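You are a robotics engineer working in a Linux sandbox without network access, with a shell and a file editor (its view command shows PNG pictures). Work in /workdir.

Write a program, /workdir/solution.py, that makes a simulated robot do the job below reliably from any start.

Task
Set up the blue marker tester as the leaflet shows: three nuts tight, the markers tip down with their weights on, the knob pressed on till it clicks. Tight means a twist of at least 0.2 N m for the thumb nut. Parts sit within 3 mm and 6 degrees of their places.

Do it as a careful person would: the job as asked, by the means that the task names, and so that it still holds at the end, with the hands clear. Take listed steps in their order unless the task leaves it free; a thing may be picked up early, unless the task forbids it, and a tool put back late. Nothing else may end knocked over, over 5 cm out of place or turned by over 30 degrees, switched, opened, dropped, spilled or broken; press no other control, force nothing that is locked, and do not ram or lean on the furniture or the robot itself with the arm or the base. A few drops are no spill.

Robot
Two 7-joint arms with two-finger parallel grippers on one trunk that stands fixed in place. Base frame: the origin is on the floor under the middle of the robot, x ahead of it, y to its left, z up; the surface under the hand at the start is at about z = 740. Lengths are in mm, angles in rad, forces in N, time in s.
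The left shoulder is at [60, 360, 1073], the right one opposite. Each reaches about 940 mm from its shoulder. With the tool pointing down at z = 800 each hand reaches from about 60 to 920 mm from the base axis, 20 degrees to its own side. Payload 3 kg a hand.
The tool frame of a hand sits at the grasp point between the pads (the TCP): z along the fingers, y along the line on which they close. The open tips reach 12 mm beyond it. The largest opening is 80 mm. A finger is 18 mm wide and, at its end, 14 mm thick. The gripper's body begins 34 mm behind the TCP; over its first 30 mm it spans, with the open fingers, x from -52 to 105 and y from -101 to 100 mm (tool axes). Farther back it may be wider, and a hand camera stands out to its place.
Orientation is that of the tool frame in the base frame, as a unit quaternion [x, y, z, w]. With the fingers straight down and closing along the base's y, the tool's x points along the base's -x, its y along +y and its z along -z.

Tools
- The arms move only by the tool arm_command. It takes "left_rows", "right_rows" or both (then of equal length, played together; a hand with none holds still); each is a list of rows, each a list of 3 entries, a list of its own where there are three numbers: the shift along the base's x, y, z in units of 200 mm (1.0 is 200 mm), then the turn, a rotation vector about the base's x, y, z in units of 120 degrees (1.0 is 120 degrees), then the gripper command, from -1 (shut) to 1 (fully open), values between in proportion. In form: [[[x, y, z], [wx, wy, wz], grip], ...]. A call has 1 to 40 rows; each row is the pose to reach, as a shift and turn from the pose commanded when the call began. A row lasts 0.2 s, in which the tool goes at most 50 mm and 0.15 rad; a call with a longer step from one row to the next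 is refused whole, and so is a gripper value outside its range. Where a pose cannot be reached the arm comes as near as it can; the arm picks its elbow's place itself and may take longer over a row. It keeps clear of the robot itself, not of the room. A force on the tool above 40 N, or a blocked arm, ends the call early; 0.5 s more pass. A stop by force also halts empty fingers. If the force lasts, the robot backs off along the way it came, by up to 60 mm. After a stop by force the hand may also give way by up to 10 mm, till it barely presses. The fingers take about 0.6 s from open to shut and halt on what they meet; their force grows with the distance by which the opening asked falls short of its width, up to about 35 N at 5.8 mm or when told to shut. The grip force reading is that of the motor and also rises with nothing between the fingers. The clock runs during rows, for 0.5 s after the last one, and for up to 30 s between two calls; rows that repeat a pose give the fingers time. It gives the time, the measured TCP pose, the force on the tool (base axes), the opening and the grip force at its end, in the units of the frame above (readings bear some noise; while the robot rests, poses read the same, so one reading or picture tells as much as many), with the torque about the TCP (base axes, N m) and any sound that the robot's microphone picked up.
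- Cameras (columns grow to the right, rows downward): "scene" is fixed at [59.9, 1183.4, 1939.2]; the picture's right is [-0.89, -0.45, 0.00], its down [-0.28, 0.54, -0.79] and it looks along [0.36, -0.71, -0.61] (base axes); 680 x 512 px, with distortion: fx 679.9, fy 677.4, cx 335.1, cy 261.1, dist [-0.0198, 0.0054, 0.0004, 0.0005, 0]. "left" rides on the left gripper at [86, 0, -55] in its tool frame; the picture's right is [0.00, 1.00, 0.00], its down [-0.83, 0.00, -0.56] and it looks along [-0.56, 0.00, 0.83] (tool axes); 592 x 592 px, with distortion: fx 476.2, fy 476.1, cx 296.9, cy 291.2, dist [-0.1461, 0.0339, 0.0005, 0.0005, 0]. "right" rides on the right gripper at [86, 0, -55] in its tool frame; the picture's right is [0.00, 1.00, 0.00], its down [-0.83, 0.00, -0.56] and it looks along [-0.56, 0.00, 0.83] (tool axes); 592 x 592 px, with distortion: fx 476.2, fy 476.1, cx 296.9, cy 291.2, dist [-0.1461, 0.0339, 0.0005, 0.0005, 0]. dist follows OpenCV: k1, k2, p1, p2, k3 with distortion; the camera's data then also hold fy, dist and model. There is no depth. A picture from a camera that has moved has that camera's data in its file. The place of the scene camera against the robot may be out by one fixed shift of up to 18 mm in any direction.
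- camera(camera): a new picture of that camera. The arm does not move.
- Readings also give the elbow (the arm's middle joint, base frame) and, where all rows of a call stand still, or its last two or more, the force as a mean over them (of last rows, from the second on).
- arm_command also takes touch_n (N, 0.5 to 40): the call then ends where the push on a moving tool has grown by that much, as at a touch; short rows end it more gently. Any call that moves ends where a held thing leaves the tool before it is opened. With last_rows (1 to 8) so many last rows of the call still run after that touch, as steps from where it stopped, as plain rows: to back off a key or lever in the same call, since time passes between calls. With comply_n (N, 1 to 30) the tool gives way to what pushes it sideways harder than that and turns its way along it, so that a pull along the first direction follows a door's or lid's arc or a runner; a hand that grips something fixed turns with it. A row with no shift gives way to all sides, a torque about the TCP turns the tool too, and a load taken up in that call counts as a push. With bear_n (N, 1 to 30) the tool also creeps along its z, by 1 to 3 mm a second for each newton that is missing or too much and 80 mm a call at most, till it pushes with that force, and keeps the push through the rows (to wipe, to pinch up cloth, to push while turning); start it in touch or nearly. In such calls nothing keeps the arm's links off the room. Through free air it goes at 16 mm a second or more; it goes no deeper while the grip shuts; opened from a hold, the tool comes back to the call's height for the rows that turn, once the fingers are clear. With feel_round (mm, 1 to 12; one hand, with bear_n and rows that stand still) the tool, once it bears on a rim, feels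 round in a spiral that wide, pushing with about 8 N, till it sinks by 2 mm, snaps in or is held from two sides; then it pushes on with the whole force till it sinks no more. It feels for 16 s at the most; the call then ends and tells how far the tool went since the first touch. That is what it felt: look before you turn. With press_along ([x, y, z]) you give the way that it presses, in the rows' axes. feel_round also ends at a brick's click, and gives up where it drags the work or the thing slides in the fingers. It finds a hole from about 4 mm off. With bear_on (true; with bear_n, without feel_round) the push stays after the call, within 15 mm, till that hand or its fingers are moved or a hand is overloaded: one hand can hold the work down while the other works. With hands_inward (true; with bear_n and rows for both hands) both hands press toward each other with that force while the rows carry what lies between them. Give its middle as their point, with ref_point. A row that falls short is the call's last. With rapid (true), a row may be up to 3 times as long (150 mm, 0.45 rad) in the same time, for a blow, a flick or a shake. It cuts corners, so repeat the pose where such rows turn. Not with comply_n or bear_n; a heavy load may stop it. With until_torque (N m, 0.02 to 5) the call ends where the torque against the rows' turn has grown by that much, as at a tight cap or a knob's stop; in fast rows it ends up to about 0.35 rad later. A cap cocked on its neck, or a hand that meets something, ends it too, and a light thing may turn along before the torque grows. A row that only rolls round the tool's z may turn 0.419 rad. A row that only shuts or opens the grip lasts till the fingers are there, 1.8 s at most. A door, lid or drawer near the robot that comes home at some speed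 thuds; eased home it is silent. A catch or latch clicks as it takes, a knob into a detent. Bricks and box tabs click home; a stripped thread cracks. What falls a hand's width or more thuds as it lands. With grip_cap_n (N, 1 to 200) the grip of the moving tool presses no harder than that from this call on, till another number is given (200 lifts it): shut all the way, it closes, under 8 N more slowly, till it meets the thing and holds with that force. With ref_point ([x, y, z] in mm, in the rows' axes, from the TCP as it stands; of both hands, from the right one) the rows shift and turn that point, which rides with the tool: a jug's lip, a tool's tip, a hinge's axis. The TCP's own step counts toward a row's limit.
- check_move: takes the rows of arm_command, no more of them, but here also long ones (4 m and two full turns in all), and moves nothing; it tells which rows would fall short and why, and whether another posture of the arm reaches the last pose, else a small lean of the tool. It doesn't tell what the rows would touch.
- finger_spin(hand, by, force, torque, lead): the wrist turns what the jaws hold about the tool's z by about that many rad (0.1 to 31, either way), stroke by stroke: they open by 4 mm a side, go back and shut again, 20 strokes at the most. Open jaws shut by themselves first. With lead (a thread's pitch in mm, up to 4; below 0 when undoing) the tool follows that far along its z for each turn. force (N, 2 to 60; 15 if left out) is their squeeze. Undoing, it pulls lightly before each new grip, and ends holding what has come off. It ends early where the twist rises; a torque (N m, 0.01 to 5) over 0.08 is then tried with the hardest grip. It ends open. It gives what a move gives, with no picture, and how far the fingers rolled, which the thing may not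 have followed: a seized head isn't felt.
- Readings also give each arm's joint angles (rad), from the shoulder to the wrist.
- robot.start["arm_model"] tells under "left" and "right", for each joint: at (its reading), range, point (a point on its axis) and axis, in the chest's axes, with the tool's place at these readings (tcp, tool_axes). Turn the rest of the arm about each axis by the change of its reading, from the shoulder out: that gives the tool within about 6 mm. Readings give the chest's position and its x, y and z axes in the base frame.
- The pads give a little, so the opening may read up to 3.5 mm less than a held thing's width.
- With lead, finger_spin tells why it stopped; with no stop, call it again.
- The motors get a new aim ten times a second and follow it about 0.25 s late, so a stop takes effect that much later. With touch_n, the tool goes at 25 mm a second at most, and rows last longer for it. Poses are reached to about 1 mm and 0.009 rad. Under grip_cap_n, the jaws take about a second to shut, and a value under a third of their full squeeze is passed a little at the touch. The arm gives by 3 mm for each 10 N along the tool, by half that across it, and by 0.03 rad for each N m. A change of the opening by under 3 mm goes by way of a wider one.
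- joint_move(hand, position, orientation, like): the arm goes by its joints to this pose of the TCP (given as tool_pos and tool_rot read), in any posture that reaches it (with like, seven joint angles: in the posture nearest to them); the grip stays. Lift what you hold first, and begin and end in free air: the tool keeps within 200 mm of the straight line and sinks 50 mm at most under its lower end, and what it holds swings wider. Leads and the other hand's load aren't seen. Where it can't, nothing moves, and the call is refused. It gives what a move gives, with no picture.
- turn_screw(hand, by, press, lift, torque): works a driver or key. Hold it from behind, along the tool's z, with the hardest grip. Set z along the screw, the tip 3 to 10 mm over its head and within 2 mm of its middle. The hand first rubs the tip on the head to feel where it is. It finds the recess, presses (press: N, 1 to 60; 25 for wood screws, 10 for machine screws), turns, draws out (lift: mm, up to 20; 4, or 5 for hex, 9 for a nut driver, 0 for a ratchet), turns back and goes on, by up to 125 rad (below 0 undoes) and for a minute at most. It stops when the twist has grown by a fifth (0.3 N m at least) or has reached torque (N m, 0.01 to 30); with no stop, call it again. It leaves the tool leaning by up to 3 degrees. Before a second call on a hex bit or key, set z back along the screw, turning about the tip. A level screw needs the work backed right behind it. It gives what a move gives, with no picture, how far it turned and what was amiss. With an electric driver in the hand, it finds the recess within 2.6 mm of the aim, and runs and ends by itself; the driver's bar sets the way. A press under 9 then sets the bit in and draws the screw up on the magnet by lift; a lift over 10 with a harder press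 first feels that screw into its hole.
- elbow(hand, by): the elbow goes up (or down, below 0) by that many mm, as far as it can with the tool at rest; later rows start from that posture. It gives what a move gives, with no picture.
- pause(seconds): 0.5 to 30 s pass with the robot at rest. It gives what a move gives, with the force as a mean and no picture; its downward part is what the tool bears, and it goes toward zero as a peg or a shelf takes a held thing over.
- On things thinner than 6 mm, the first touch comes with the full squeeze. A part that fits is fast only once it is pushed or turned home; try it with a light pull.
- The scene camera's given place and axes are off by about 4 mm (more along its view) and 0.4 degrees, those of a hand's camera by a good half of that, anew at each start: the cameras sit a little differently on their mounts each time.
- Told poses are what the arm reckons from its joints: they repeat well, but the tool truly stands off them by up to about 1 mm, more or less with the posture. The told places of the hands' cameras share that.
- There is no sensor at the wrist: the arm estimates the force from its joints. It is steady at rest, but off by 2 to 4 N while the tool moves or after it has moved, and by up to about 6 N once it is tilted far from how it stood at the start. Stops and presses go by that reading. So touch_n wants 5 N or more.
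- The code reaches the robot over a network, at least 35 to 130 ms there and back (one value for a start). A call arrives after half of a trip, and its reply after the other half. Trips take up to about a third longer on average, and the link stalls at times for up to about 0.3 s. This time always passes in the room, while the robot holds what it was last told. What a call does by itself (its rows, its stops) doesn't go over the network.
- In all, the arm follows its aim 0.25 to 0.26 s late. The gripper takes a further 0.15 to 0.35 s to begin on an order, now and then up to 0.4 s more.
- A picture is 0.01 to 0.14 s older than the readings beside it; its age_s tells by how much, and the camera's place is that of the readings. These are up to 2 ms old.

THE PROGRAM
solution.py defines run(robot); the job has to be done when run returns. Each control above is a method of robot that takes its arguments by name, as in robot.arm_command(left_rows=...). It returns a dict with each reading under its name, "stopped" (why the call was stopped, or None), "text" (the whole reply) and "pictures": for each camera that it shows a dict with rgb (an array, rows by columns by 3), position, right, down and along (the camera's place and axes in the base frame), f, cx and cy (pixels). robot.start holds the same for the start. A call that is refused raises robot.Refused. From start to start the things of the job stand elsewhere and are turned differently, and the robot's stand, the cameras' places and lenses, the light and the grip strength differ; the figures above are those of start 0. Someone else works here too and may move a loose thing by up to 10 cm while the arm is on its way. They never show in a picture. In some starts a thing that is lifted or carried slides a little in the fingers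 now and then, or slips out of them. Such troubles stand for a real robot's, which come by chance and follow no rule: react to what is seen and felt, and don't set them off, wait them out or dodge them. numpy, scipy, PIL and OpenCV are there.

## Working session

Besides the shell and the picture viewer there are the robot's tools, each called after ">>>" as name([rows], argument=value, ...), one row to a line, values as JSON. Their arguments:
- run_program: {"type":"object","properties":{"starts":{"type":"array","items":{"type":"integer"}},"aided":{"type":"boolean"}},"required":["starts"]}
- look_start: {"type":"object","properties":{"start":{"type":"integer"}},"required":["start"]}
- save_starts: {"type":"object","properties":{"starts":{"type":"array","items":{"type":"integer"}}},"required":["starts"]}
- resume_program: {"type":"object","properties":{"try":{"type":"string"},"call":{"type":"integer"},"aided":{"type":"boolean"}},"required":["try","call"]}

Start 0 reads:
time: 0.0
left_tool_pos: [469.5, 244.9, 1063.1]
left_tool_rot: [0.0, 1.0, 0.0, 0.0]
left_contact_force: [0.0, 0.0, 0.0]
left_torque: [0.0, 0.0, 0.0]
left_grip_width: 80.0
left_finger_force: 0.1
left_joint angles: [0.117, -0.363, 0.148, 2.473, 0.061, 1.03, 0.225]
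left_elbow: [23.1, 352.0, 1397.0]
right_tool_pos: [529.8, -257.3, 1060.2]
right_tool_rot: [0.001, 1.0, 0.0, 0.0]
right_contact_force: [0.0, 0.0, 0.0]
right_torque: [0.0, 0.0, 0.0]
right_grip_width: 80.0
right_finger_force: 0.1
right_joint angles: [0.124, -0.185, 0.089, 2.309, 0.019, 1.018, 0.201]
right_elbow: [81.1, -349.9, 1398.9]
chest position: [-0.2, 0.0, 1072.8]
chest axes: [[1.0, 0.0, 0.0], [0.0, 1.0, 0.0], [0.0, 0.0, 1.0]]
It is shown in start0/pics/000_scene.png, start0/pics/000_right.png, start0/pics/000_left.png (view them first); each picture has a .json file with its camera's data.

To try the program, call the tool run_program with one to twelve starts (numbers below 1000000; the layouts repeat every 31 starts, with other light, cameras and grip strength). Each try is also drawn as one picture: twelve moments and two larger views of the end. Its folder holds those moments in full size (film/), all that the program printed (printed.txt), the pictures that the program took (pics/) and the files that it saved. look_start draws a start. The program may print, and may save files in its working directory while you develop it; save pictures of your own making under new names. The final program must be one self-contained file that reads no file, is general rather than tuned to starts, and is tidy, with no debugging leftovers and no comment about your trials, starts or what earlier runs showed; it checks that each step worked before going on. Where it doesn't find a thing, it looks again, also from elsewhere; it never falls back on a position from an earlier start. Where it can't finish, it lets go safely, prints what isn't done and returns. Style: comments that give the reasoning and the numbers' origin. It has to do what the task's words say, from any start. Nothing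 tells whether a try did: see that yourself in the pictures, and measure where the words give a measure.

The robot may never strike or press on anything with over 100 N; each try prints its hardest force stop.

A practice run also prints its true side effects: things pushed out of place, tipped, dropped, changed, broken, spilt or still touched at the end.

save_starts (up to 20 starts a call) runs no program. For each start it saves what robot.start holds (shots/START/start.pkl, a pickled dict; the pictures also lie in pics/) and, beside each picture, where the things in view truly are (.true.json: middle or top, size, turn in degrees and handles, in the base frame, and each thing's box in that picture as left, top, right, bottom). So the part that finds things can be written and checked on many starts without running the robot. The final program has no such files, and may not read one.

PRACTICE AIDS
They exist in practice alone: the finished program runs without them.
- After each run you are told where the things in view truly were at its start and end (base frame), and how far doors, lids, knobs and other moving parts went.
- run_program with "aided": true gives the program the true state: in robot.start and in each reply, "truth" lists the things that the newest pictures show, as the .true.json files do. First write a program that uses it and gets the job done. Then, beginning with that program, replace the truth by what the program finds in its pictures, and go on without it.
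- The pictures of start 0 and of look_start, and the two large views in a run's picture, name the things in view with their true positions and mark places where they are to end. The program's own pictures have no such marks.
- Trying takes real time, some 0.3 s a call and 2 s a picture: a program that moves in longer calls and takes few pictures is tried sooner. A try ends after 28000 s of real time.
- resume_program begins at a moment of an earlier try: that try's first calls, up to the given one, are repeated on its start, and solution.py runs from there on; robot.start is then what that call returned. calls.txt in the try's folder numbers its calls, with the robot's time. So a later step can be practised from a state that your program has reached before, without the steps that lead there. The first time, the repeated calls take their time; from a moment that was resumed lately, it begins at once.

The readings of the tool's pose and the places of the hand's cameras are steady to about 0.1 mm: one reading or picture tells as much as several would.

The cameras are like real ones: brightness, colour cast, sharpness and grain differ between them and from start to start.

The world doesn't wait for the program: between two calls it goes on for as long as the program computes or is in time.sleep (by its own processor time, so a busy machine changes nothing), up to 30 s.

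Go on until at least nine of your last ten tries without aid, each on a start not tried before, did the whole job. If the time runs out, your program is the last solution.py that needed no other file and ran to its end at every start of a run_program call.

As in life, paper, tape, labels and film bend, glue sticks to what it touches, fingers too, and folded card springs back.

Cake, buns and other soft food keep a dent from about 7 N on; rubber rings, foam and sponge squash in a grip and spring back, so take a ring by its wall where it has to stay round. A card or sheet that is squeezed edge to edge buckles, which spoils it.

```bash
cd /workdir; ls -laR . | head -60; cat start0/pics/*.json; nproc; free -g; python3 -c "import cv2, numpy, scipy; print(cv2.__version__, numpy.__version__, scipy.__version__)"; python3 --version
```

```text
.:
total 16
drwxr-xr-x  4 agent agent 4096 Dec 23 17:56 .
drwxr-xr-x 22 root  root  4096 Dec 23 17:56 ..
drwxr-xr-x  2 agent agent 4096 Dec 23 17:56 pics
drwxr-xr-x  3 agent agent 4096 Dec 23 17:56 start0

./pics:
total 8
drwxr-xr-x 2 agent agent 4096 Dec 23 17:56 .
drwxr-xr-x 4 agent agent 4096 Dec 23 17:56 ..

./start0:
total 12
drwxr-xr-x 3 agent agent 4096 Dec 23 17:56 .
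drwxr-xr-x 4 agent agent 4096 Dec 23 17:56 ..
drwxr-xr-x 2 agent agent 4096 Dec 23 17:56 pics

./start0/pics:
total 1384
drwxr-xr-x 2 agent agent   4096 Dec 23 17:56 .
drwxr-xr-x 3 agent agent   4096 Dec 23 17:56 ..
-rw-r--r-- 1 agent agent    270 Jan  1  1970 000_left.json
-rw-r--r-- 1 agent agent 512156 Jan  1  1970 000_left.png
-rw-r--r-- 1 agent agent    272 Jan  1  1970 000_right.json
-rw-r--r-- 1 agent agent 427617 Jan  1  1970 000_right.png
-rw-r--r-- 1 agent agent    274 Jan  1  1970 000_scene.json
-rw-r--r-- 1 agent agent 448384 Jan  1  1970 000_scene.png
{"position": [383.1, 243.8, 1117.5], "right": [-0.0003, 1.0, 0.001], "down": [0.8277, -0.0003, 0.5613], "along": [0.5613, 0.001, -0.8277], "f": 476.2, "cx": 296.9, "cy": 291.2, "fy": 476.1, "dist": [-0.1461, 0.0339, 0.0005, 0.0005, 0], "model": "radial", "age_s": 0.048}{"position": [443.8, -257.4, 1115.9], "right": [0.0008, 1.0, 0.0009], "down": [0.8277, -0.0012, 0.5612], "along": [0.5612, 0.0003, -0.8277], "f": 476.2, "cx": 296.9, "cy": 291.2, "fy": 476.1, "dist": [-0.1461, 0.0339, 0.0005, 0.0005, 0], "model": "radial", "age_s": 0.035}{"position": [59.9, 1183.4, 1939.2], "right": [-0.8907, -0.4545, 0.0], "down": [-0.2766, 0.5421, -0.7935], "along": [0.3607, -0.7068, -0.6085], "f": 679.9, "cx": 335.1, "cy": 261.1, "fy": 677.4, "dist": [-0.0198, 0.0054, 0.0004, 0.0005, 0], "model": "radial", "age_s": 0.02}2
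               total        used        free      shared  buff/cache   available
Mem:               3           0           3           0           0           3
Swap:              0           0           0
4.12.0 2.3.5 1.16.1
Python 3.13.15
```

View /workdir/start0/pics/000_scene.png

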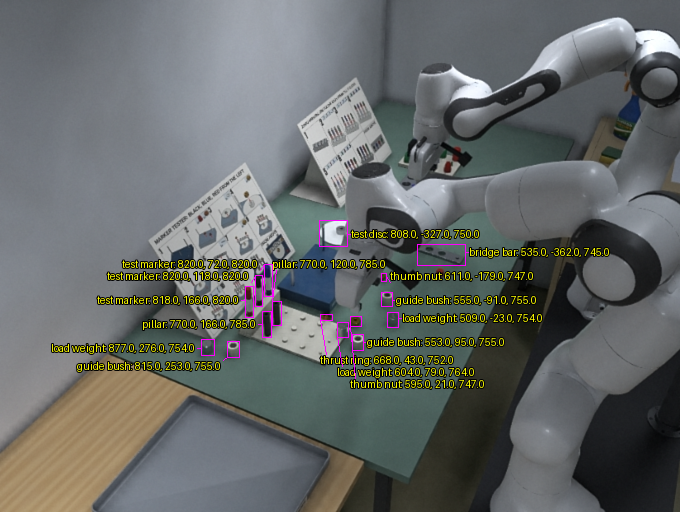

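View /workdir/start0/pics/000_right.png

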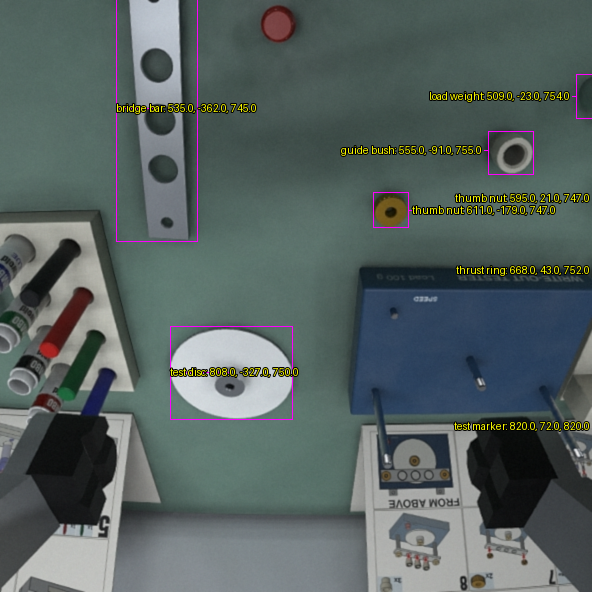

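View /workdir/start0/pics/000_left.png

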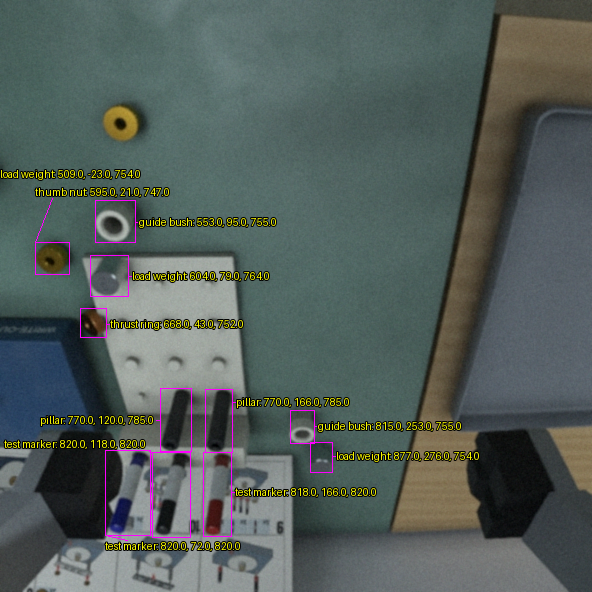

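>>> save_starts(starts=[0,1,2,3,4,5,6,7,8,9,10,11,12,13,14,15,16,17,18,19])

```text
shots/0: start.pkl, pics/000_scene.true.json, pics/000_right.true.json, pics/000_left.true.json
shots/1: start.pkl, pics/000_scene.true.json, pics/000_right.true.json, pics/000_left.true.json
shots/2: start.pkl, pics/000_scene.true.json, pics/000_right.true.json, pics/000_left.true.json
shots/3: start.pkl, pics/000_scene.true.json, pics/000_right.true.json, pics/000_left.true.json
shots/4: start.pkl, pics/000_scene.true.json, pics/000_right.true.json, pics/000_left.true.json
shots/5: start.pkl, pics/000_scene.true.json, pics/000_right.true.json, pics/000_left.true.json
shots/6: start.pkl, pics/000_scene.true.json, pics/000_right.true.json, pics/000_left.true.json
shots/7: start.pkl, pics/000_scene.true.json, pics/000_right.true.json, pics/000_left.true.json
shots/8: start.pkl, pics/000_scene.true.json, pics/000_right.true.json, pics/000_left.true.json
shots/9: start.pkl, pics/000_scene.true.json, pics/000_right.true.json, pics/000_left.true.json
shots/10: start.pkl, pics/000_scene.true.json, pics/000_right.true.json, pics/000_left.true.json
shots/11: start.pkl, pics/000_scene.true.json, pics/000_right.true.json, pics/000_left.true.json
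shots/12: start.pkl, pics/000_scene.true.json, pics/000_right.true.json, pics/000_left.true.json
shots/13: start.pkl, pics/000_scene.true.json, pics/000_right.true.json, pics/000_left.true.json
shots/14: start.pkl, pics/000_scene.true.json, pics/000_right.true.json, pics/000_left.true.json
shots/15: start.pkl, pics/000_scene.true.json, pics/000_right.true.json, pics/000_left.true.json
shots/16: start.pkl, pics/000_scene.true.json, pics/000_right.true.json, pics/000_left.true.json
shots/17: start.pkl, pics/000_scene.true.json, pics/000_right.true.json, pics/000_left.true.json
shots/18: start.pkl, pics/000_scene.true.json, pics/000_right.true.json, pics/000_left.true.json
shots/19: start.pkl, pics/000_scene.true.json, pics/000_right.true.json, pics/000_left.true.json
```

>>> save_starts(starts=[20,21,22,23,24,25,26,27,28,29,30])

```text
shots/20: start.pkl, pics/000_scene.true.json, pics/000_right.true.json, pics/000_left.true.json
shots/21: start.pkl, pics/000_scene.true.json, pics/000_right.true.json, pics/000_left.true.json
shots/22: start.pkl, pics/000_scene.true.json, pics/000_right.true.json, pics/000_left.true.json
shots/23: start.pkl, pics/000_scene.true.json, pics/000_right.true.json, pics/000_left.true.json
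shots/24: start.pkl, pics/000_scene.true.json, pics/000_right.true.json, pics/000_left.true.json
shots/25: start.pkl, pics/000_scene.true.json, pics/000_right.true.json, pics/000_left.true.json
shots/26: start.pkl, pics/000_scene.true.json, pics/000_right.true.json, pics/000_left.true.json
shots/27: start.pkl, pics/000_scene.true.json, pics/000_right.true.json, pics/000_left.true.json
shots/28: start.pkl, pics/000_scene.true.json, pics/000_right.true.json, pics/000_left.true.json
shots/29: start.pkl, pics/000_scene.true.json, pics/000_right.true.json, pics/000_left.true.json
shots/30: start.pkl, pics/000_scene.true.json, pics/000_right.true.json, pics/000_left.true.json
```

```bash
cd /workdir; ls -R shots/0; for c in scene right left; do echo $c; cat shots/0/pics/000_$c.true.json; echo; done; python3 -c "
import pickle
s=pickle.load(open('shots/0/start.pkl','rb'))
for k,v in s.items():
    if k=='pictures':
        for c,p in v.items(): print(c,{a:(b if a!='rgb' else b.shape) for a,b in p.items()})
    else: print(k,':',v)
"
```

```text
shots/0:
pics
start.pkl

shots/0/pics:
000_left.json
000_left.png
000_left.true.json
000_right.json
000_right.png
000_right.true.json
000_scene.json
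000_scene.png
000_scene.true.json
scene
{"time_s": 0.0, "things": [{"name": "thrust ring", "centre": [668.0, 43.0, 752.0], "size": [28.0, 27.0, 10.0], "yaw": -63.0, "tilt": 32, "foot_top_z": [738.0, 765.0], "box": [320, 314, 332, 320]}, {"name": "test disc", "centre": [808.0, -327.0, 750.0], "size": [132.0, 132.0, 20.0], "yaw": -86.0, "tilt": 0, "foot_top_z": [740.0, 760.0], "box": [319, 220, 347, 246]}, {"name": "pillar", "centre": [770.0, 166.0, 785.0], "size": [18.0, 17.0, 70.0], "yaw": -90.0, "tilt": 0, "foot_top_z": [750.0, 820.0], "box": [262, 311, 271, 337]}, {"name": "pillar", "centre": [770.0, 120.0, 785.0], "size": [18.0, 17.0, 70.0], "yaw": -90.0, "tilt": 0, "foot_top_z": [750.0, 820.0], "box": [272, 301, 281, 325]}, {"name": "bridge bar", "centre": [535.0, -362.0, 745.0], "size": [208.0, 36.0, 10.0], "yaw": 176.0, "tilt": 0, "foot_top_z": [740.0, 750.0], "box": [417, 244, 465, 265]}, {"name": "guide bush", "centre": [555.0, -91.0, 755.0], "size": [28.0, 27.0, 30.0], "yaw": 113.0, "tilt": 0, "foot_top_z": [740.0, 770.0], "box": [381, 292, 392, 306]}, {"name": "test marker", "centre": [820.0, 118.0, 820.0], "size": [16.0, 16.0, 132.0], "yaw": -90.0, "tilt": 1, "foot_top_z": [754.0, 886.0], "box": [255, 275, 262, 306]}, {"name": "load weight", "centre": [877.0, 276.0, 754.0], "size": [26.0, 26.0, 28.0], "yaw": 167.0, "tilt": 0, "foot_top_z": [740.0, 768.0], "box": [201, 339, 214, 355]}, {"name": "guide bush", "centre": [815.0, 253.0, 755.0], "size": [28.0, 27.0, 30.0], "yaw": 31.0, "tilt": 0, "foot_top_z": [740.0, 770.0], "box": [227, 341, 239, 357]}, {"name": "test marker", "centre": [820.0, 72.0, 820.0], "size": [16.0, 16.0, 132.0], "yaw": -90.0, "tilt": 1, "foot_top_z": [754.0, 886.0], "box": [264, 264, 272, 296]}, {"name": "load weight", "centre": [604.0, 79.0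, 764.0], "size": [26.0, 26.0, 28.0], "yaw": -172.0, "tilt": 0, "foot_top_z": [750.0, 778.0], "box": [337, 322, 348, 337]}, {"name": "guide bush", "centre": [553.0, 95.0, 755.0], "size": [28.0, 27.0, 30.0], "yaw": 77.0, "tilt": 0, "foot_top_z": [740.0, 770.0], "box": [352, 334, 363, 350]}, {"name": "test marker", "centre": [818.0, 166.0, 820.0], "size": [16.0, 16.0, 132.0], "yaw": -90.0, "tilt": 1, "foot_top_z": [754.0, 886.0], "box": [245, 286, 253, 317]}, {"name": "load weight", "centre": [509.0, -23.0, 754.0], "size": [26.0, 26.0, 28.0], "yaw": -52.0, "tilt": 0, "foot_top_z": [740.0, 768.0], "box": [387, 312, 398, 327]}, {"name": "thumb nut", "centre": [595.0, 21.0, 747.0], "size": [27.0, 26.0, 15.0], "yaw": -7.0, "tilt": 0, "foot_top_z": [740.0, 755.0], "box": [350, 316, 361, 326]}, {"name": "thumb nut", "centre": [611.0, -179.0, 747.0], "size": [27.0, 26.0, 15.0], "yaw": 131.0, "tilt": 0, "foot_top_z": [740.0, 755.0], "box": [381, 273, 386, 281]}]}
right
{"time_s": 0.0, "things": [{"name": "thrust ring", "centre": [668.0, 43.0, 752.0], "size": [28.0, 27.0, 10.0], "yaw": -63.0, "tilt": 32, "foot_top_z": [738.0, 765.0], "box": [595, 256, 616, 288]}, {"name": "test disc", "centre": [808.0, -327.0, 750.0], "size": [132.0, 132.0, 20.0], "yaw": -86.0, "tilt": 0, "foot_top_z": [740.0, 760.0], "box": [170, 326, 292, 419]}, {"name": "pillar", "centre": [770.0, 166.0, 785.0], "size": [18.0, 17.0, 70.0], "yaw": -90.0, "tilt": 0, "foot_top_z": [750.0, 820.0]}, {"name": "pillar", "centre": [770.0, 120.0, 785.0], "size": [18.0, 17.0, 70.0], "yaw": -90.0, "tilt": 0, "foot_top_z": [750.0, 820.0]}, {"name": "bridge bar", "centre": [535.0, -362.0, 745.0], "size": [208.0, 36.0, 10.0], "yaw": 176.0, "tilt": 0, "foot_top_z": [740.0, 750.0], "box": [116, -25, 197, 241]}, {"name": "guide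 bush", "centre": [555.0, -91.0, 755.0], "size": [28.0, 27.0, 30.0], "yaw": 113.0, "tilt": 0, "foot_top_z": [740.0, 770.0], "box": [488, 131, 533, 174]}, {"name": "test marker", "centre": [820.0, 118.0, 820.0], "size": [16.0, 16.0, 132.0], "yaw": -90.0, "tilt": 1, "foot_top_z": [754.0, 886.0]}, {"name": "load weight", "centre": [877.0, 276.0, 754.0], "size": [26.0, 26.0, 28.0], "yaw": 167.0, "tilt": 0, "foot_top_z": [740.0, 768.0]}, {"name": "guide bush", "centre": [815.0, 253.0, 755.0], "size": [28.0, 27.0, 30.0], "yaw": 31.0, "tilt": 0, "foot_top_z": [740.0, 770.0]}, {"name": "test marker", "centre": [820.0, 72.0, 820.0], "size": [16.0, 16.0, 132.0], "yaw": -90.0, "tilt": 1, "foot_top_z": [754.0, 886.0], "box": [597, 411, 613, 443]}, {"name": "load weight", "centre": [604.0, 79.0, 764.0], "size": [26.0, 26.0, 28.0], "yaw": -172.0, "tilt": 0, "foot_top_z": [750.0, 778.0]}, {"name": "guide bush", "centre": [553.0, 95.0, 755.0], "size": [28.0, 27.0, 30.0], "yaw": 77.0, "tilt": 0, "foot_top_z": [740.0, 770.0]}, {"name": "test marker", "centre": [818.0, 166.0, 820.0], "size": [16.0, 16.0, 132.0], "yaw": -90.0, "tilt": 1, "foot_top_z": [754.0, 886.0]}, {"name": "load weight", "centre": [509.0, -23.0, 754.0], "size": [26.0, 26.0, 28.0], "yaw": -52.0, "tilt": 0, "foot_top_z": [740.0, 768.0], "box": [576, 74, 610, 118]}, {"name": "thumb nut", "centre": [595.0, 21.0, 747.0], "size": [27.0, 26.0, 15.0], "yaw": -7.0, "tilt": 0, "foot_top_z": [740.0, 755.0], "box": [597, 182, 614, 215]}, {"name": "thumb nut", "centre": [611.0, -179.0, 747.0], "size": [27.0, 26.0, 15.0], "yaw": 131.0, "tilt": 0, "foot_top_z": [740.0, 755.0], "box": [373, 192, 408, 227]}]}
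left
{"time_s": 0.0, "things": [{"name": "thrust ring", "centre": [668.0, 43.0, 752.0], "size": [28.0, 27.0, 10.0], "yaw": -63.0, "tilt": 32, "foot_top_z": [738.0, 765.0], "box": [80, 308, 106, 337]}, {"name": "test disc", "centre": [808.0, -327.0, 750.0], "size": [132.0, 132.0, 20.0], "yaw": -86.0, "tilt": 0, "foot_top_z": [740.0, 760.0]}, {"name": "pillar", "centre": [770.0, 166.0, 785.0], "size": [18.0, 17.0, 70.0], "yaw": -90.0, "tilt": 0, "foot_top_z": [750.0, 820.0], "box": [205, 389, 232, 452]}, {"name": "pillar", "centre": [770.0, 120.0, 785.0], "size": [18.0, 17.0, 70.0], "yaw": -90.0, "tilt": 0, "foot_top_z": [750.0, 820.0], "box": [160, 388, 191, 451]}, {"name": "bridge bar", "centre": [535.0, -362.0, 745.0], "size": [208.0, 36.0, 10.0], "yaw": 176.0, "tilt": 0, "foot_top_z": [740.0, 750.0]}, {"name": "guide bush", "centre": [555.0, -91.0, 755.0], "size": [28.0, 27.0, 30.0], "yaw": 113.0, "tilt": 0, "foot_top_z": [740.0, 770.0]}, {"name": "test marker", "centre": [820.0, 118.0, 820.0], "size": [16.0, 16.0, 132.0], "yaw": -90.0, "tilt": 1, "foot_top_z": [754.0, 886.0], "box": [152, 452, 190, 537]}, {"name": "load weight", "centre": [877.0, 276.0, 754.0], "size": [26.0, 26.0, 28.0], "yaw": 167.0, "tilt": 0, "foot_top_z": [740.0, 768.0], "box": [310, 442, 332, 472]}, {"name": "guide bush", "centre": [815.0, 253.0, 755.0], "size": [28.0, 27.0, 30.0], "yaw": 31.0, "tilt": 0, "foot_top_z": [740.0, 770.0], "box": [290, 410, 314, 443]}, {"name": "test marker", "centre": [820.0, 72.0, 820.0], "size": [16.0, 16.0, 132.0], "yaw": -90.0, "tilt": 1, "foot_top_z": [754.0, 886.0], "box": [105, 450, 150, 535]}, {"name": "load weight", "centre": [604.0, 79.0, 764.0], "size": [26.0, 26.0, 28.0], "yaw": -172.0, "tilt": 0, "foot_top_z": [750.0, 778.0], "box": [90, 255, 128, 296]},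 {"name": "guide bush", "centre": [553.0, 95.0, 755.0], "size": [28.0, 27.0, 30.0], "yaw": 77.0, "tilt": 0, "foot_top_z": [740.0, 770.0], "box": [95, 200, 135, 242]}, {"name": "test marker", "centre": [818.0, 166.0, 820.0], "size": [16.0, 16.0, 132.0], "yaw": -90.0, "tilt": 1, "foot_top_z": [754.0, 886.0], "box": [203, 452, 231, 536]}, {"name": "load weight", "centre": [509.0, -23.0, 754.0], "size": [26.0, 26.0, 28.0], "yaw": -52.0, "tilt": 0, "foot_top_z": [740.0, 768.0], "box": [-19, 153, -1, 190]}, {"name": "thumb nut", "centre": [595.0, 21.0, 747.0], "size": [27.0, 26.0, 15.0], "yaw": -7.0, "tilt": 0, "foot_top_z": [740.0, 755.0], "box": [35, 242, 69, 274]}, {"name": "thumb nut", "centre": [611.0, -179.0, 747.0], "size": [27.0, 26.0, 15.0], "yaw": 131.0, "tilt": 0, "foot_top_z": [740.0, 755.0]}]}
stopped : None
text : time: 0.0
left_tool_pos: [469.5, 244.9, 1063.1]
left_tool_rot: [0.0, 1.0, 0.0, 0.0]
left_contact_force: [0.0, 0.0, 0.0]
left_torque: [0.0, 0.0, 0.0]
left_grip_width: 80.0
left_finger_force: 0.1
left_joint angles: [0.117, -0.363, 0.148, 2.473, 0.061, 1.03, 0.225]
left_elbow: [23.1, 352.0, 1397.0]
right_tool_pos: [529.8, -257.3, 1060.2]
right_tool_rot: [0.001, 1.0, 0.0, 0.0]
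right_contact_force: [0.0, 0.0, 0.0]
right_torque: [0.0, 0.0, 0.0]
right_grip_width: 80.0
right_finger_force: 0.1
right_joint angles: [0.124, -0.185, 0.089, 2.309, 0.019, 1.018, 0.201]
right_elbow: [81.1, -349.9, 1398.9]
chest position: [-0.2, 0.0, 1072.8]
chest axes: [[1.0, 0.0, 0.0], [0.0, 1.0, 0.0], [0.0, 0.0, 1.0]]
time : 0.0
left_tool_pos : [469.5, 244.9, 1063.1]
left_tool_rot : [0.0, 1.0, 0.0, 0.0]
left_contact_force : [0.0, 0.0, 0.0]
left_torque : [0.0, 0.0, 0.0]
left_grip_width : 80.0
left_finger_force : 0.1
left_joint angles : [0.117, -0.363, 0.148, 2.473, 0.061, 1.03, 0.225]
left_elbow : [23.1, 352.0, 1397.0]
right_tool_pos : [529.8, -257.3, 1060.2]
right_tool_rot : [0.001, 1.0, 0.0, 0.0]
right_contact_force : [0.0, 0.0, 0.0]
right_torque : [0.0, 0.0, 0.0]
right_grip_width : 80.0
right_finger_force : 0.1
right_joint angles : [0.124, -0.185, 0.089, 2.309, 0.019, 1.018, 0.201]
right_elbow : [81.1, -349.9, 1398.9]
chest position : [-0.2, 0.0, 1072.8]
chest axes : [[1.0, 0.0, 0.0], [0.0, 1.0, 0.0], [0.0, 0.0, 1.0]]
scene {'position': array([  59.9, 1183.4, 1939.2]), 'right': array([-0.8907, -0.4545,  0.    ]), 'down': array([-0.2766,  0.5421, -0.7935]), 'along': array([ 0.3607, -0.7068, -0.6085]), 'f': 679.9, 'cx': 335.1, 'cy': 261.1, 'fy': 677.4, 'dist': array([-0.0198,  0.0054,  0.0004,  0.0005,  0.    ]), 'model': 'radial', 'age_s': 0.02, 'rgb': (512, 680, 3)}
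right {'position': array([ 443.8, -257.4, 1115.9]), 'right': array([8.e-04, 1.e+00, 9.e-04]), 'down': array([ 0.8277, -0.0012,  0.5612]), 'along': array([ 5.612e-01,  3.000e-04, -8.277e-01]), 'f': 476.2, 'cx': 296.9, 'cy': 291.2, 'fy': 476.1, 'dist': array([-0.1461,  0.0339,  0.0005,  0.0005,  0.    ]), 'model': 'radial', 'age_s': 0.035, 'rgb': (592, 592, 3)}
left {'position': array([ 383.1,  243.8, 1117.5]), 'right': array([-3.e-04,  1.e+00,  1.e-03]), 'down': array([ 8.277e-01, -3.000e-04,  5.613e-01]), 'along': array([ 0.5613,  0.001 , -0.8277]), 'f': 476.2, 'cx': 296.9, 'cy': 291.2, 'fy': 476.1, 'dist': array([-0.1461,  0.0339,  0.0005,  0.0005,  0.    ]), 'model': 'radial', 'age_s': 0.048, 'rgb': (592, 592, 3)}
arm_model : {'left': {'at': [0.11764, -0.36355, 0.14835, 2.47278, 0.06126, 1.02992, 0.22462], 'range': [[-2.86234, 2.86234], [-1.72788, 1.72788], [-2.86234, 2.86234], [0.10472, 3.03687], [-2.86234, 2.86234], [-0.57596, 3.12414], [-3.64774, 2.07694]], 'point': [[60.0, 360.0, 0.0], [60.0, 360.0, 0.0], [-51.6, 373.2, 295.3], [22.7, 352.1, 324.4], [383.8, 264.4, 197.1], [383.8, 264.4, 197.1], [469.5, 244.8, 90.1]], 'axis': [[0.0, 0.0, -1.0], [0.1174, 0.9931, 0.0], [0.3532, -0.0418, -0.9346], [0.2533, 0.966, 0.0525], [-0.8355, 0.191, 0.5152], [0.223, 0.9748, 0.0001], [0.0003, -0.0002, 1.0]], 'slides': [False, False, False, False, False, False, False], 'tcp': [469.5, 244.8, -9.9], 'tool_axes': [[-1.0, 0.0003, 0.0003], [0.0003, 1.0, 0.0002], [-0.0003, 0.0002, -1.0]]}, 'right': {'at': [0.12339, -0.1857, 0.08866, 2.3089, 0.01955, 1.0184, 0.20159], 'range': [[-2.86234, 2.86234], [-1.72788, 1.72788], [-2.86234, 2.86234], [0.10472, 3.03687], [-2.86234, 2.86234], [-0.57596, 3.12414], [-3.64774, 2.07694]], 'point': [[60.0, -360.0, 0.0], [60.0, -360.0, 0.0], [2.1, -367.2, 310.6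], [81.4, -350.0, 325.7], [443.7, -274.7, 194.2], [443.7, -274.7, 194.2], [529.9, -257.2, 87.2]], 'axis': [[0.0, 0.0, 1.0], [-0.1231, 0.9924, 0.0], [-0.1832, -0.0227, 0.9828], [-0.209, 0.9778, -0.0163], [0.8339, 0.1695, -0.5253], [-0.199, 0.98, 0.0003], [-0.0006, 0.0002, -1.0]], 'slides': [False, False, False, False, False, False, False], 'tcp': [529.8, -257.2, -12.8], 'tool_axes': [[-1.0, 0.0012, 0.0007], [0.0012, 1.0, 0.0002], [-0.0006, 0.0002, -1.0]]}}
```

```bash
cd /workdir; mkdir -p v; python3 -c "
from PIL import Image
import glob
for c in ['scene','left','right']:
    im=Image.open(f'shots/0/pics/000_{c}.png'); im.resize((im.width*2,im.height*2),Image.LANCZOS).save(f'v/s0_{c}.png')
ims=[Image.open(f'shots/{i}/pics/000_scene.png') for i in range(1,7)]
W=Image.new('RGB',(680*3,512*2))
for i,im in enumerate(ims): W.paste(im,(680*(i%3),512*(i//3)))
W.save('v/m.png')
"
```

```text
(no output)
```

View /workdir/v/s0_scene.png

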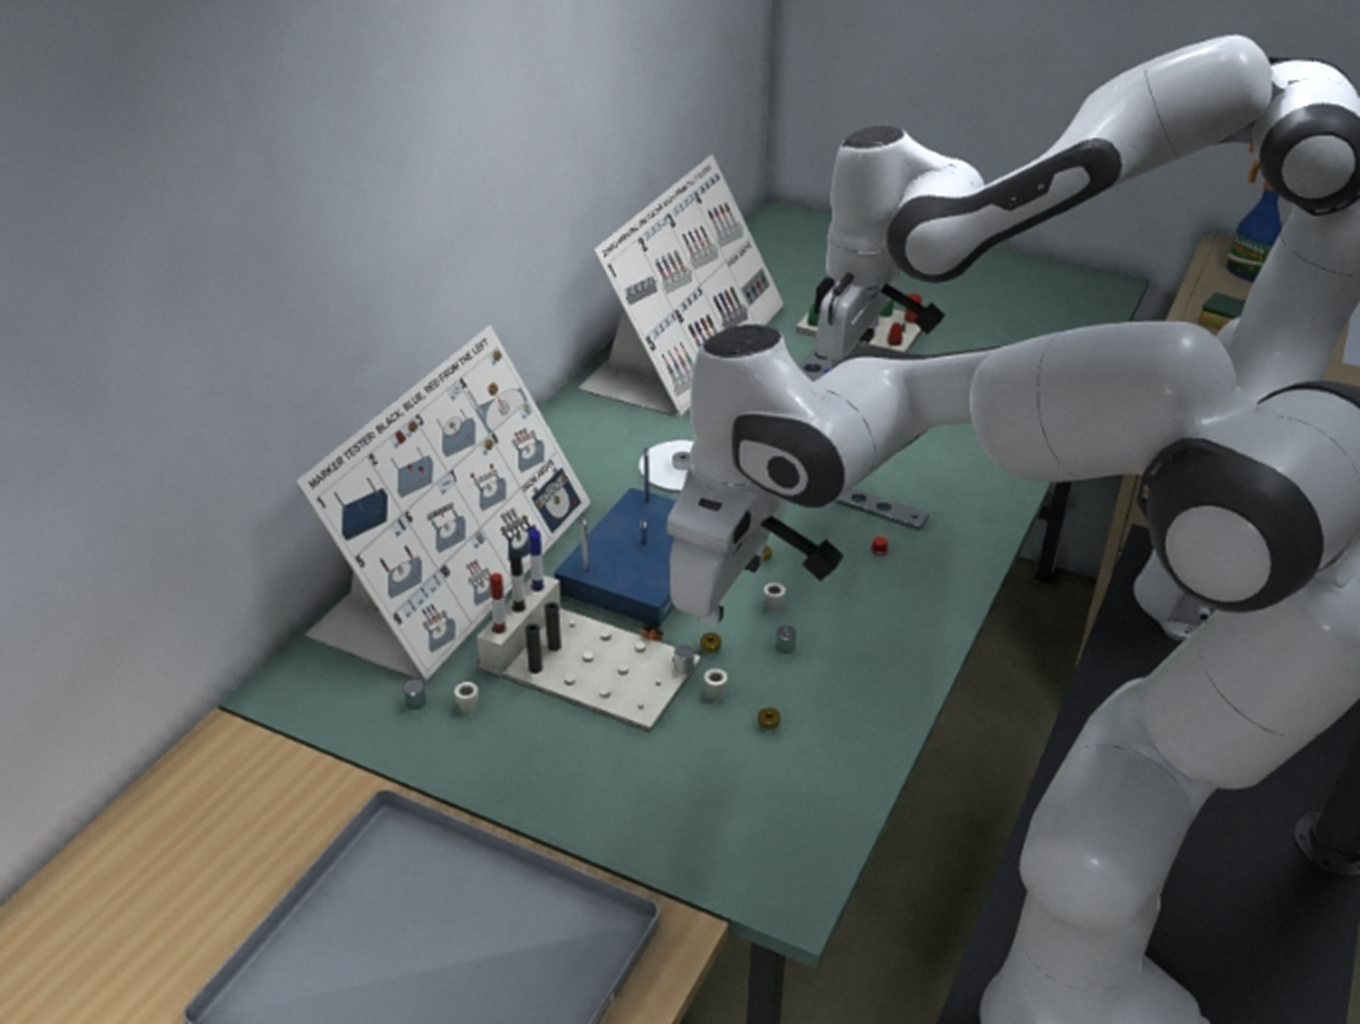

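View /workdir/v/m.png

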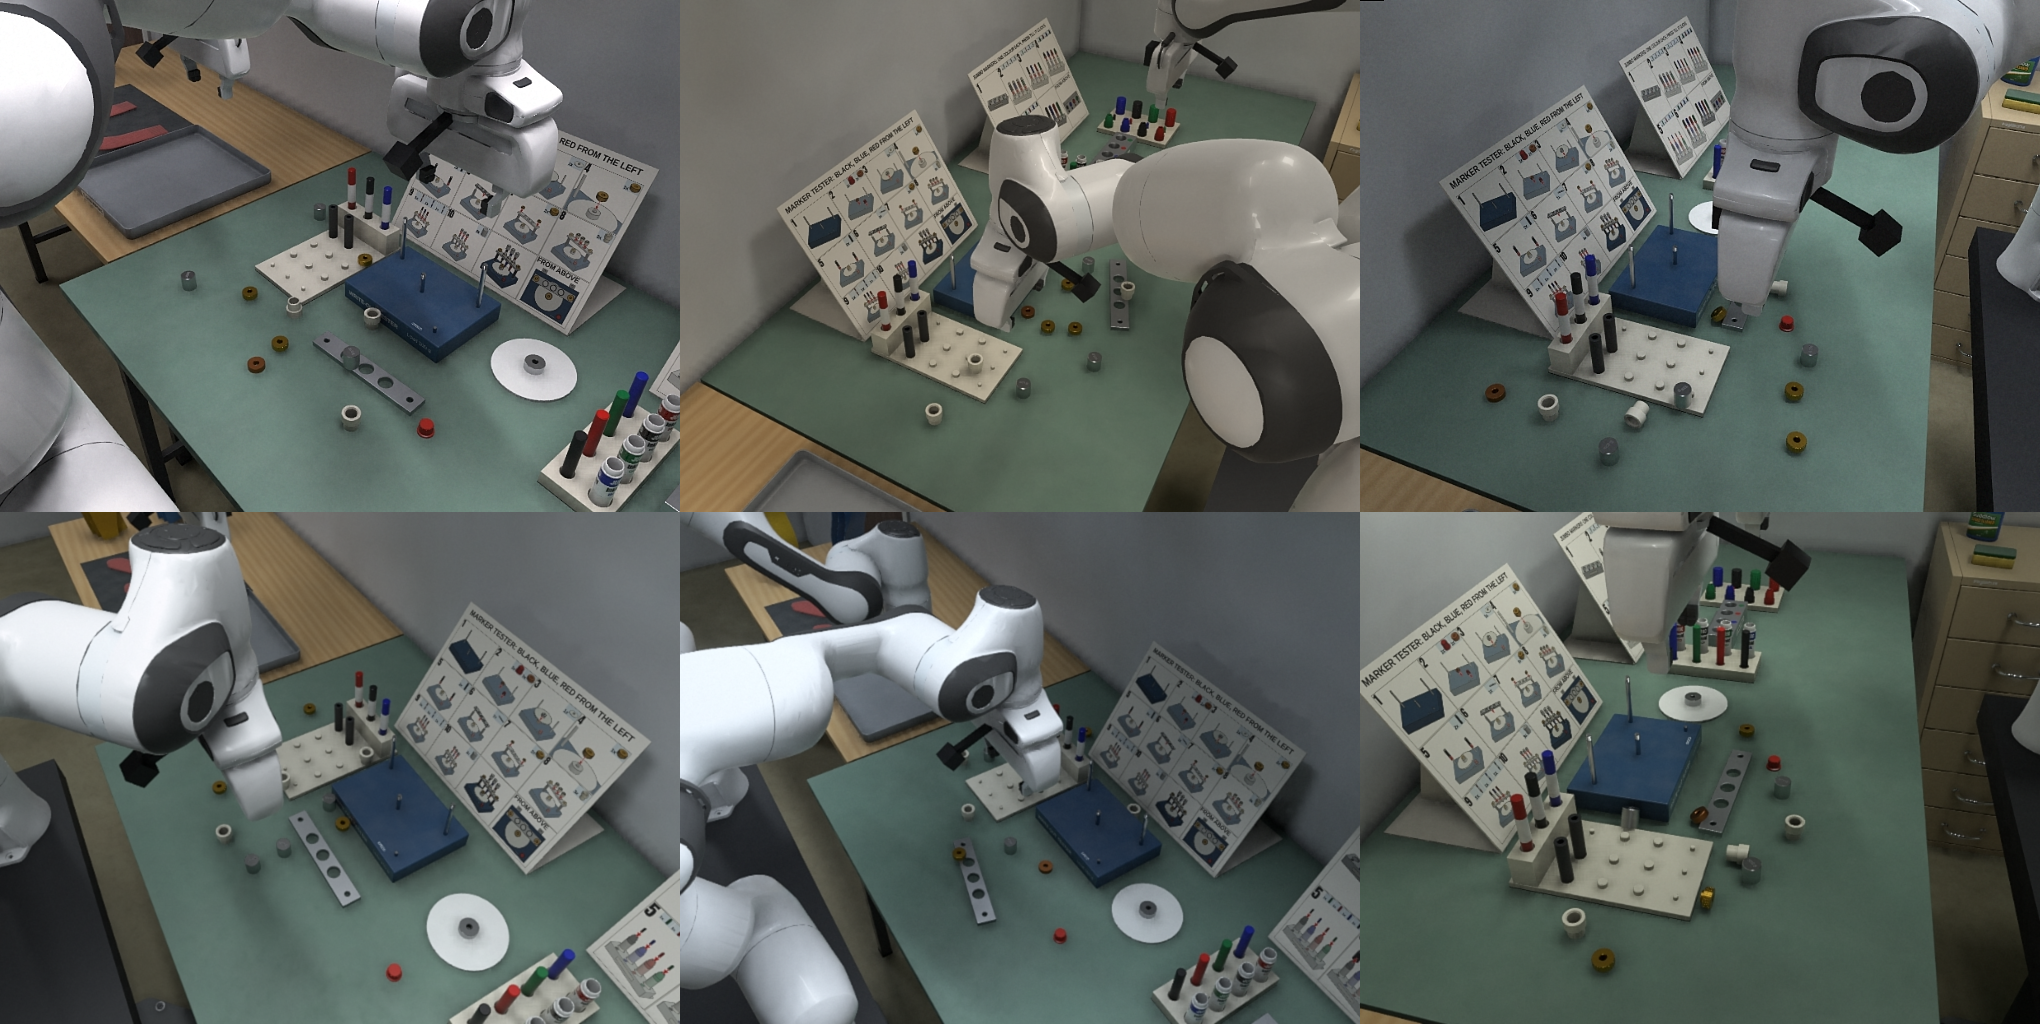

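```bash
cd /workdir; cat > tab.py <<'E'
import json,sys,pickle
for i in range(31):
    th={}
    for c in ['scene','left','right']:
        for t in json.load(open(f'shots/{i}/pics/000_{c}.true.json'))['things']:
            th[(t['name'],tuple(t['centre']))]=t
    s=pickle.load(open(f'shots/{i}/start.pkl','rb'))
    short={'thrust ring':'ring','test disc':'disc','pillar':'pil','bridge bar':'bar','guide bush':'bush','test marker':'mk','load weight':'wt','thumb nut':'nut'}
    out=[]
    for k in sorted(th):
        t=th[k]; c=t['centre']
        e=f"{short.get(t['name'],t['name'])}({c[0]:.0f},{c[1]:.0f},{c[2]:.0f}"
        if t['name'] in('bridge bar','pillar'): e+=f" y{t['yaw']:.0f}"
        if t['tilt']>2: e+=f" T{t['tilt']}"
        out.append(e+')')
    print(i,' '.join(out))
E
python3 tab.py
```

```text
0 bar(535,-362,745 y176) bush(553,95,755) bush(555,-91,755) bush(815,253,755) wt(509,-23,754) wt(604,79,764) wt(877,276,754) pil(770,120,785 y-90) pil(770,166,785 y-90) disc(808,-327,750) mk(818,166,820) mk(820,72,820) mk(820,118,820) ring(668,43,752 T32) nut(595,21,747) nut(611,-179,747)
1 bar(526,-189,745 y-86) bush(439,-250,755) bush(526,-6,755 T180) bush(606,-117,755) wt(426,176,754) wt(514,-167,764) wt(752,197,754) pil(720,70,785 y-90) pil(720,116,785 y-90) disc(728,-357,750) mk(768,116,820) mk(770,22,820) mk(770,68,820) ring(403,-67,745) nut(492,80,747) nut(706,8,757)
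2 bar(458,-334,745 y113) bush(439,-327,765) bush(609,-12,765) bush(617,112,755) wt(426,-129,754) wt(512,-12,754) wt(546,-376,754) pil(734,-31,785 y-91) pil(734,15,785 y-91) disc(724,-423,750) mk(783,-79,820) mk(783,14,820) mk(784,-33,820) ring(597,-195,745) nut(494,-194,747) nut(560,-304,747)
3 bar(567,-105,745 y-88) bush(513,-123,753 T90) bush(634,220,753 T90) bush(754,257,755) wt(429,24,754) wt(584,175,764) wt(644,290,754) pil(725,163,785 y-89) pil(726,117,785 y-89) disc(689,-320,750) mk(773,164,820) mk(776,117,820) mk(777,71,820) ring(848,254,745) nut(437,98,747) nut(591,-19,752 T43)
4 bar(541,7,745 y-90) bush(404,129,755) bush(549,182,765) bush(723,158,765) wt(424,49,754) wt(486,51,754) wt(606,100,754) pil(720,220,785 y-90) pil(720,266,785 y-90) disc(679,-231,750) mk(768,266,820) mk(770,172,820) mk(770,218,820) ring(939,262,745) nut(437,242,747) nut(605,47,747)
5 bar(430,-155,745 y-105) bush(501,-6,755) bush(573,151,755) bush(798,-188,755) wt(531,-128,754) wt(631,132,754) wt(641,-14,764) pil(720,20,785 y-90) pil(720,66,785 y-90) disc(669,-393,750) mk(768,66,820) mk(770,-27,820) mk(770,19,820) ring(566,-204,745) nut(431,-96,757) nut(714,152,747)
6 bar(599,-75,745 y-93) bush(486,3,755) bush(556,70,753 T90) bush(729,240,755) wt(514,-89,754) wt(532,99,754) wt(723,39,760 T31) pil(770,120,785 y-90) pil(770,166,785 y-90) disc(715,-320,750) mk(819,167,820) mk(820,74,820) mk(820,122,820) ring(627,2,752 T35) nut(580,157,753 T90) nut(679,277,747)
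7 bar(560,-90,745 y-90) bush(442,5,755) bush(714,260,755) bush(794,37,755) wt(582,253,754) wt(602,-154,754) wt(858,187,754) pil(720,120,785 y-90) pil(720,166,785 y-90) disc(628,-305,750) mk(768,166,820) mk(770,73,820) mk(770,119,820) ring(599,84,755) nut(488,-116,747) nut(593,-65,747)
8 bar(568,-126,745 y-82) bush(419,-59,755) bush(516,26,755) bush(723,39,755) wt(643,240,754) wt(650,65,764) wt(831,206,754) pil(720,120,785 y-90) pil(720,166,785 y-90) disc(728,-323,750) mk(768,166,820) mk(770,73,820) mk(770,119,820) ring(482,135,745) nut(560,-98,757) nut(723,301,747)
9 bar(560,-90,745 y-90) bush(444,-106,755) bush(492,49,755) bush(536,-286,753 T90) wt(603,6,754) wt(758,251,754) wt(858,173,754) pil(720,120,785 y-90) pil(720,166,785 y-90) disc(724,-336,750) mk(768,166,820) mk(770,73,820) mk(770,119,820) ring(564,-71,755) nut(443,147,747) nut(450,-16,747)
10 bar(517,-241,745 y-61) bush(529,-49,755) bush(651,194,755) bush(728,204,755) wt(432,9,754) wt(502,-316,753 T90) wt(844,206,754) pil(770,70,785 y-90) pil(770,116,785 y-90) disc(738,-322,750) mk(818,116,820) mk(820,23,820) mk(820,69,820) ring(628,-45,745) nut(497,36,747) nut(552,224,747)
11 bar(560,-190,745 y-90) bush(500,-119,755) bush(502,-305,755) bush(650,36,765) wt(546,26,764) wt(602,-154,754) wt(799,194,754) pil(720,20,785 y-90) pil(720,66,785 y-90) disc(714,-441,750) mk(768,66,820) mk(770,-27,820) mk(770,19,820) ring(856,109,745) nut(440,-129,747) nut(487,-176,747)
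12 bar(557,-79,745 y36) bush(629,-111,755) bush(665,270,753 T90) bush(825,284,755) wt(519,104,754) wt(562,12,754) wt(845,75,754) pil(770,170,785 y-90) pil(770,216,785 y-90) disc(704,-259,750) mk(818,216,820) mk(820,122,820) mk(820,168,820) ring(612,44,745) nut(477,204,747) nut(702,114,757)
13 bar(560,-140,745 y-90) bush(574,-114,765) bush(707,-10,761 T42) bush(897,115,755) wt(548,66,764) wt(604,-58,754) wt(668,199,754) pil(720,70,785 y-90) pil(720,116,785 y-90) disc(704,-371,750) mk(768,116,820) mk(770,23,820) mk(770,69,820) ring(482,-5,745) nut(485,-87,747) nut(585,-298,747)
14 bar(568,-204,745 y-88) bush(509,-237,755) bush(620,152,755) bush(874,50,755) wt(491,12,754) wt(601,-163,753 T90) wt(876,121,754) pil(720,20,785 y-90) pil(720,66,785 y-90) disc(701,-414,750) mk(768,66,820) mk(770,-28,820) mk(770,18,820) ring(559,-66,745) nut(507,-124,747) nut(513,-323,747)
15 bar(501,-68,745 y176) bush(591,355,755) bush(603,-81,765) bush(707,163,765) wt(457,160,754) wt(514,130,754) wt(651,342,754) pil(731,210,785 y-92) pil(733,256,785 y-92) disc(494,-210,750) mk(780,161,820) mk(781,207,820) mk(781,255,820) ring(800,71,748 T15) nut(501,272,747) nut(542,2,747)
16 bar(553,-178,745 y-92) bush(469,-196,755) bush(795,-339,755) bush(797,138,755) wt(485,31,754) wt(590,-180,753 T90) wt(797,-182,754) pil(720,20,785 y-90) pil(720,66,785 y-90) disc(628,-425,750) mk(768,66,820) mk(770,-28,820) mk(770,18,820) ring(838,79,745) nut(469,-132,747) nut(738,175,747)
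17 bar(554,-256,745 y-93) bush(513,159,755) bush(567,-266,765) bush(647,190,755) wt(469,-119,754) wt(527,-44,754) wt(703,-13,760 T22) pil(720,70,785 y-90) pil(720,116,785 y-90) disc(707,-376,750) mk(768,116,820) mk(770,24,820) mk(770,70,820) ring(592,224,745) nut(427,-54,747) nut(460,37,747)
18 bar(604,-97,745 y-91) bush(443,7,755) bush(544,153,755) bush(593,-42,765) wt(539,-134,754) wt(615,230,754) wt(925,205,754) pil(770,120,785 y-90) pil(770,166,785 y-90) disc(583,-310,750) mk(818,166,820) mk(820,73,820) mk(820,119,820) ring(653,10,745) nut(589,14,752 T50) nut(686,90,757)
19 bar(622,-197,745 y-81) bush(528,-88,755) bush(620,100,765) bush(642,-140,755) wt(833,232,754) wt(847,-22,754) wt(882,150,754) pil(770,70,785 y-90) pil(770,116,785 y-90) disc(666,-387,750) mk(818,116,820) mk(820,23,820) mk(820,69,820) ring(536,98,745) nut(664,-286,752 T47) nut(668,149,752 T48)
20 bar(610,-140,745 y-90) bush(505,-153,755) bush(526,-228,755) bush(767,246,755) wt(509,108,754) wt(562,-130,753 T90) wt(597,-194,764) pil(770,70,785 y-90) pil(770,116,785 y-90) disc(686,-373,750) mk(818,116,820) mk(820,23,820) mk(820,69,820) ring(628,-35,752 T39) nut(705,203,747) nut(787,167,747)
21 bar(560,-190,745 y-90) bush(605,-107,755) bush(731,179,755) bush(857,92,755) wt(575,133,754) wt(606,-200,754) wt(800,-212,753 T90) pil(720,20,785 y-90) pil(720,66,785 y-90) disc(673,-423,750) mk(768,66,820) mk(770,-27,820) mk(770,19,820) ring(557,-161,755) nut(450,-296,747) nut(800,136,747)
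22 bar(610,-90,745 y-90) bush(613,234,755) bush(695,40,761 T37) bush(859,58,755 T180) wt(490,-21,754) wt(647,-4,753 T90) wt(911,274,754) pil(770,120,785 y-90) pil(770,166,785 y-90) disc(753,-309,750) mk(818,166,820) mk(820,73,820) mk(820,119,820) ring(627,-124,755) nut(552,20,747) nut(558,-184,747)
23 bar(480,95,745 y-77) bush(601,-190,755) bush(693,105,765) bush(693,247,755) wt(558,117,754) wt(781,199,754) wt(850,-126,754) pil(770,70,785 y-90) pil(770,116,785 y-90) disc(721,-368,750) mk(818,116,820) mk(820,23,820) mk(820,69,820) ring(838,182,745) nut(617,216,747) nut(618,-110,747)
24 bar(560,-90,745 y-90) bush(426,13,755) bush(508,88,755) bush(532,238,755) wt(510,161,753 T90) wt(606,-95,754) wt(659,301,754) pil(720,120,785 y-90) pil(720,166,785 y-90) disc(611,-312,750) mk(768,166,820) mk(770,73,820) mk(770,119,820) ring(803,223,745) nut(455,120,747) nut(615,246,747)
25 bar(606,-252,745 y-98) bush(627,-230,765) bush(646,-319,755) bush(650,-164,759 T36) wt(500,-168,754) wt(774,136,754) wt(863,-303,753 T90) pil(770,-30,785 y-90) pil(770,16,785 y-90) disc(757,-466,750) mk(818,16,820) mk(820,-77,820) mk(820,-31,820) ring(786,78,745) nut(636,92,747) nut(897,79,747)
26 bar(556,-150,745 y-86) bush(578,6,755) bush(672,37,755) bush(740,289,755) wt(433,-157,754) wt(469,38,754) wt(583,94,764) pil(720,120,785 y-90) pil(720,166,785 y-90) disc(711,-332,750) mk(768,166,820) mk(770,73,820) mk(770,119,820) ring(843,219,745) nut(453,167,747) nut(523,11,747)
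27 bar(597,-115,745 y-89) bush(474,-147,755) bush(538,31,755) bush(636,-212,755) wt(624,206,754) wt(652,-115,754) wt(909,185,754) pil(766,130,785 y-89) pil(767,84,785 y-89) disc(598,-365,750) mk(814,131,820) mk(817,84,820) mk(818,38,820) ring(488,120,745) nut(501,-209,747) nut(507,-60,747)
28 bar(494,-83,745 y73) bush(453,-73,753 T90) bush(453,63,755) bush(903,197,755) wt(420,126,754) wt(577,-62,754) wt(777,240,754) pil(720,120,785 y-90) pil(720,166,785 y-90) disc(692,-300,750) mk(768,166,820) mk(770,72,820) mk(770,118,820) ring(490,131,745) nut(519,12,757) nut(605,281,747)
29 bar(487,-224,745 y1) bush(562,84,755) bush(574,-154,755) bush(809,219,755) wt(507,-100,754) wt(575,-76,754) wt(627,-121,754) pil(770,70,785 y-90) pil(770,116,785 y-90) disc(742,-374,750) mk(818,116,820) mk(820,23,820) mk(820,69,820) ring(479,12,745) nut(707,187,747) nut(889,103,747)
30 bar(496,-395,745 y-136) bush(476,-96,755) bush(568,-232,755) wt(537,-69,753 T90) wt(662,171,754) wt(741,175,754) pil(715,25,785 y-92) pil(717,71,785 y-92) disc(718,-444,750) mk(764,-24,820) mk(765,22,820) mk(766,69,820) ring(800,-123,749 T18) nut(442,130,747) nut(516,-232,747) nut(538,-102,747)
```

```bash
cd /workdir; cat > lib0.py <<'E'
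import numpy as np, time
from scipy.spatial.transform import Rotation as Rot
DOWN = np.array([[-1.,0,0],[0,1,0],[0,0,-1]])
def Rz(a): return Rot.from_euler('z',a,degrees=True).as_matrix()
def Ry(a): return Rot.from_euler('y',a,degrees=True).as_matrix()
def Rx(a): return Rot.from_euler('x',a,degrees=True).as_matrix()
CAM_P=np.array([86.,0,-55])
class Bot:
    def __init__(s,robot):
        s.r=robot; s.last=robot.start; s.grip={'left':1.,'right':1.}
    def pose(s,h):
        return np.array(s.last[h+'_tool_pos'],float), Rot.from_quat(s.last[h+'_tool_rot']).as_matrix()
    def cmd(s,h,rows,**k):
        s.last=s.r.arm_command(**{h+'_rows':rows},**k); return s.last
    def move(s,h,p,R=None,grip=None,step=45,rstep=0.14,hold=0,**k):
        p0,R0=s.pose(h)
        if R is None: R=R0
        if grip is not None: s.grip[h]=grip
        d=np.array(p,float)-p0; w=Rot.from_matrix(R@R0.T).as_rotvec()
        n=int(max(1,np.ceil(np.linalg.norm(d)/step),np.ceil(np.linalg.norm(w)/rstep)))
        rows=[[list(map(float,d*i/n/200)),list(map(float,w*i/n/np.radians(120))),s.grip[h]] for i in range(1,n+1)]
        rows+=[rows[-1]]*hold
        return s.cmd(h,rows,**k)
    def pic(s,c):
        r=s.r.camera(camera=c); return r['pictures'][c]
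E
cat lib0.py > solution.py; cat >> solution.py <<'E'
def run(robot):
    b=Bot(robot)
    print(dir(robot))
    # camera looks along target from distance
    def look(h,target,dist,pitch,yaw=0):
        R=Rz(yaw)@Ry(-pitch)@DOWN
        al=R@np.array([-0.5613,0,0.8277])
        c=np.array(target)-al*dist
        p=c-R@CAM_P
        t=time.time()
        r=b.move(h,p,R)
        print(p,r['text'],list(r['pictures']) if 'pictures' in r else None,time.time()-t)
        t=time.time()
        b.pic(h); print('pic',time.time()-t)
    b.move('left',[400,400,1063])
    look('right',[950,20,880],400,25)
    for y in (-70,30,130):
        look('right',[950,y,930],220,25)
    for y in (130,30,-70):
        look('right',[920,y,850],230,15)
E
```

```text
(no output)
```

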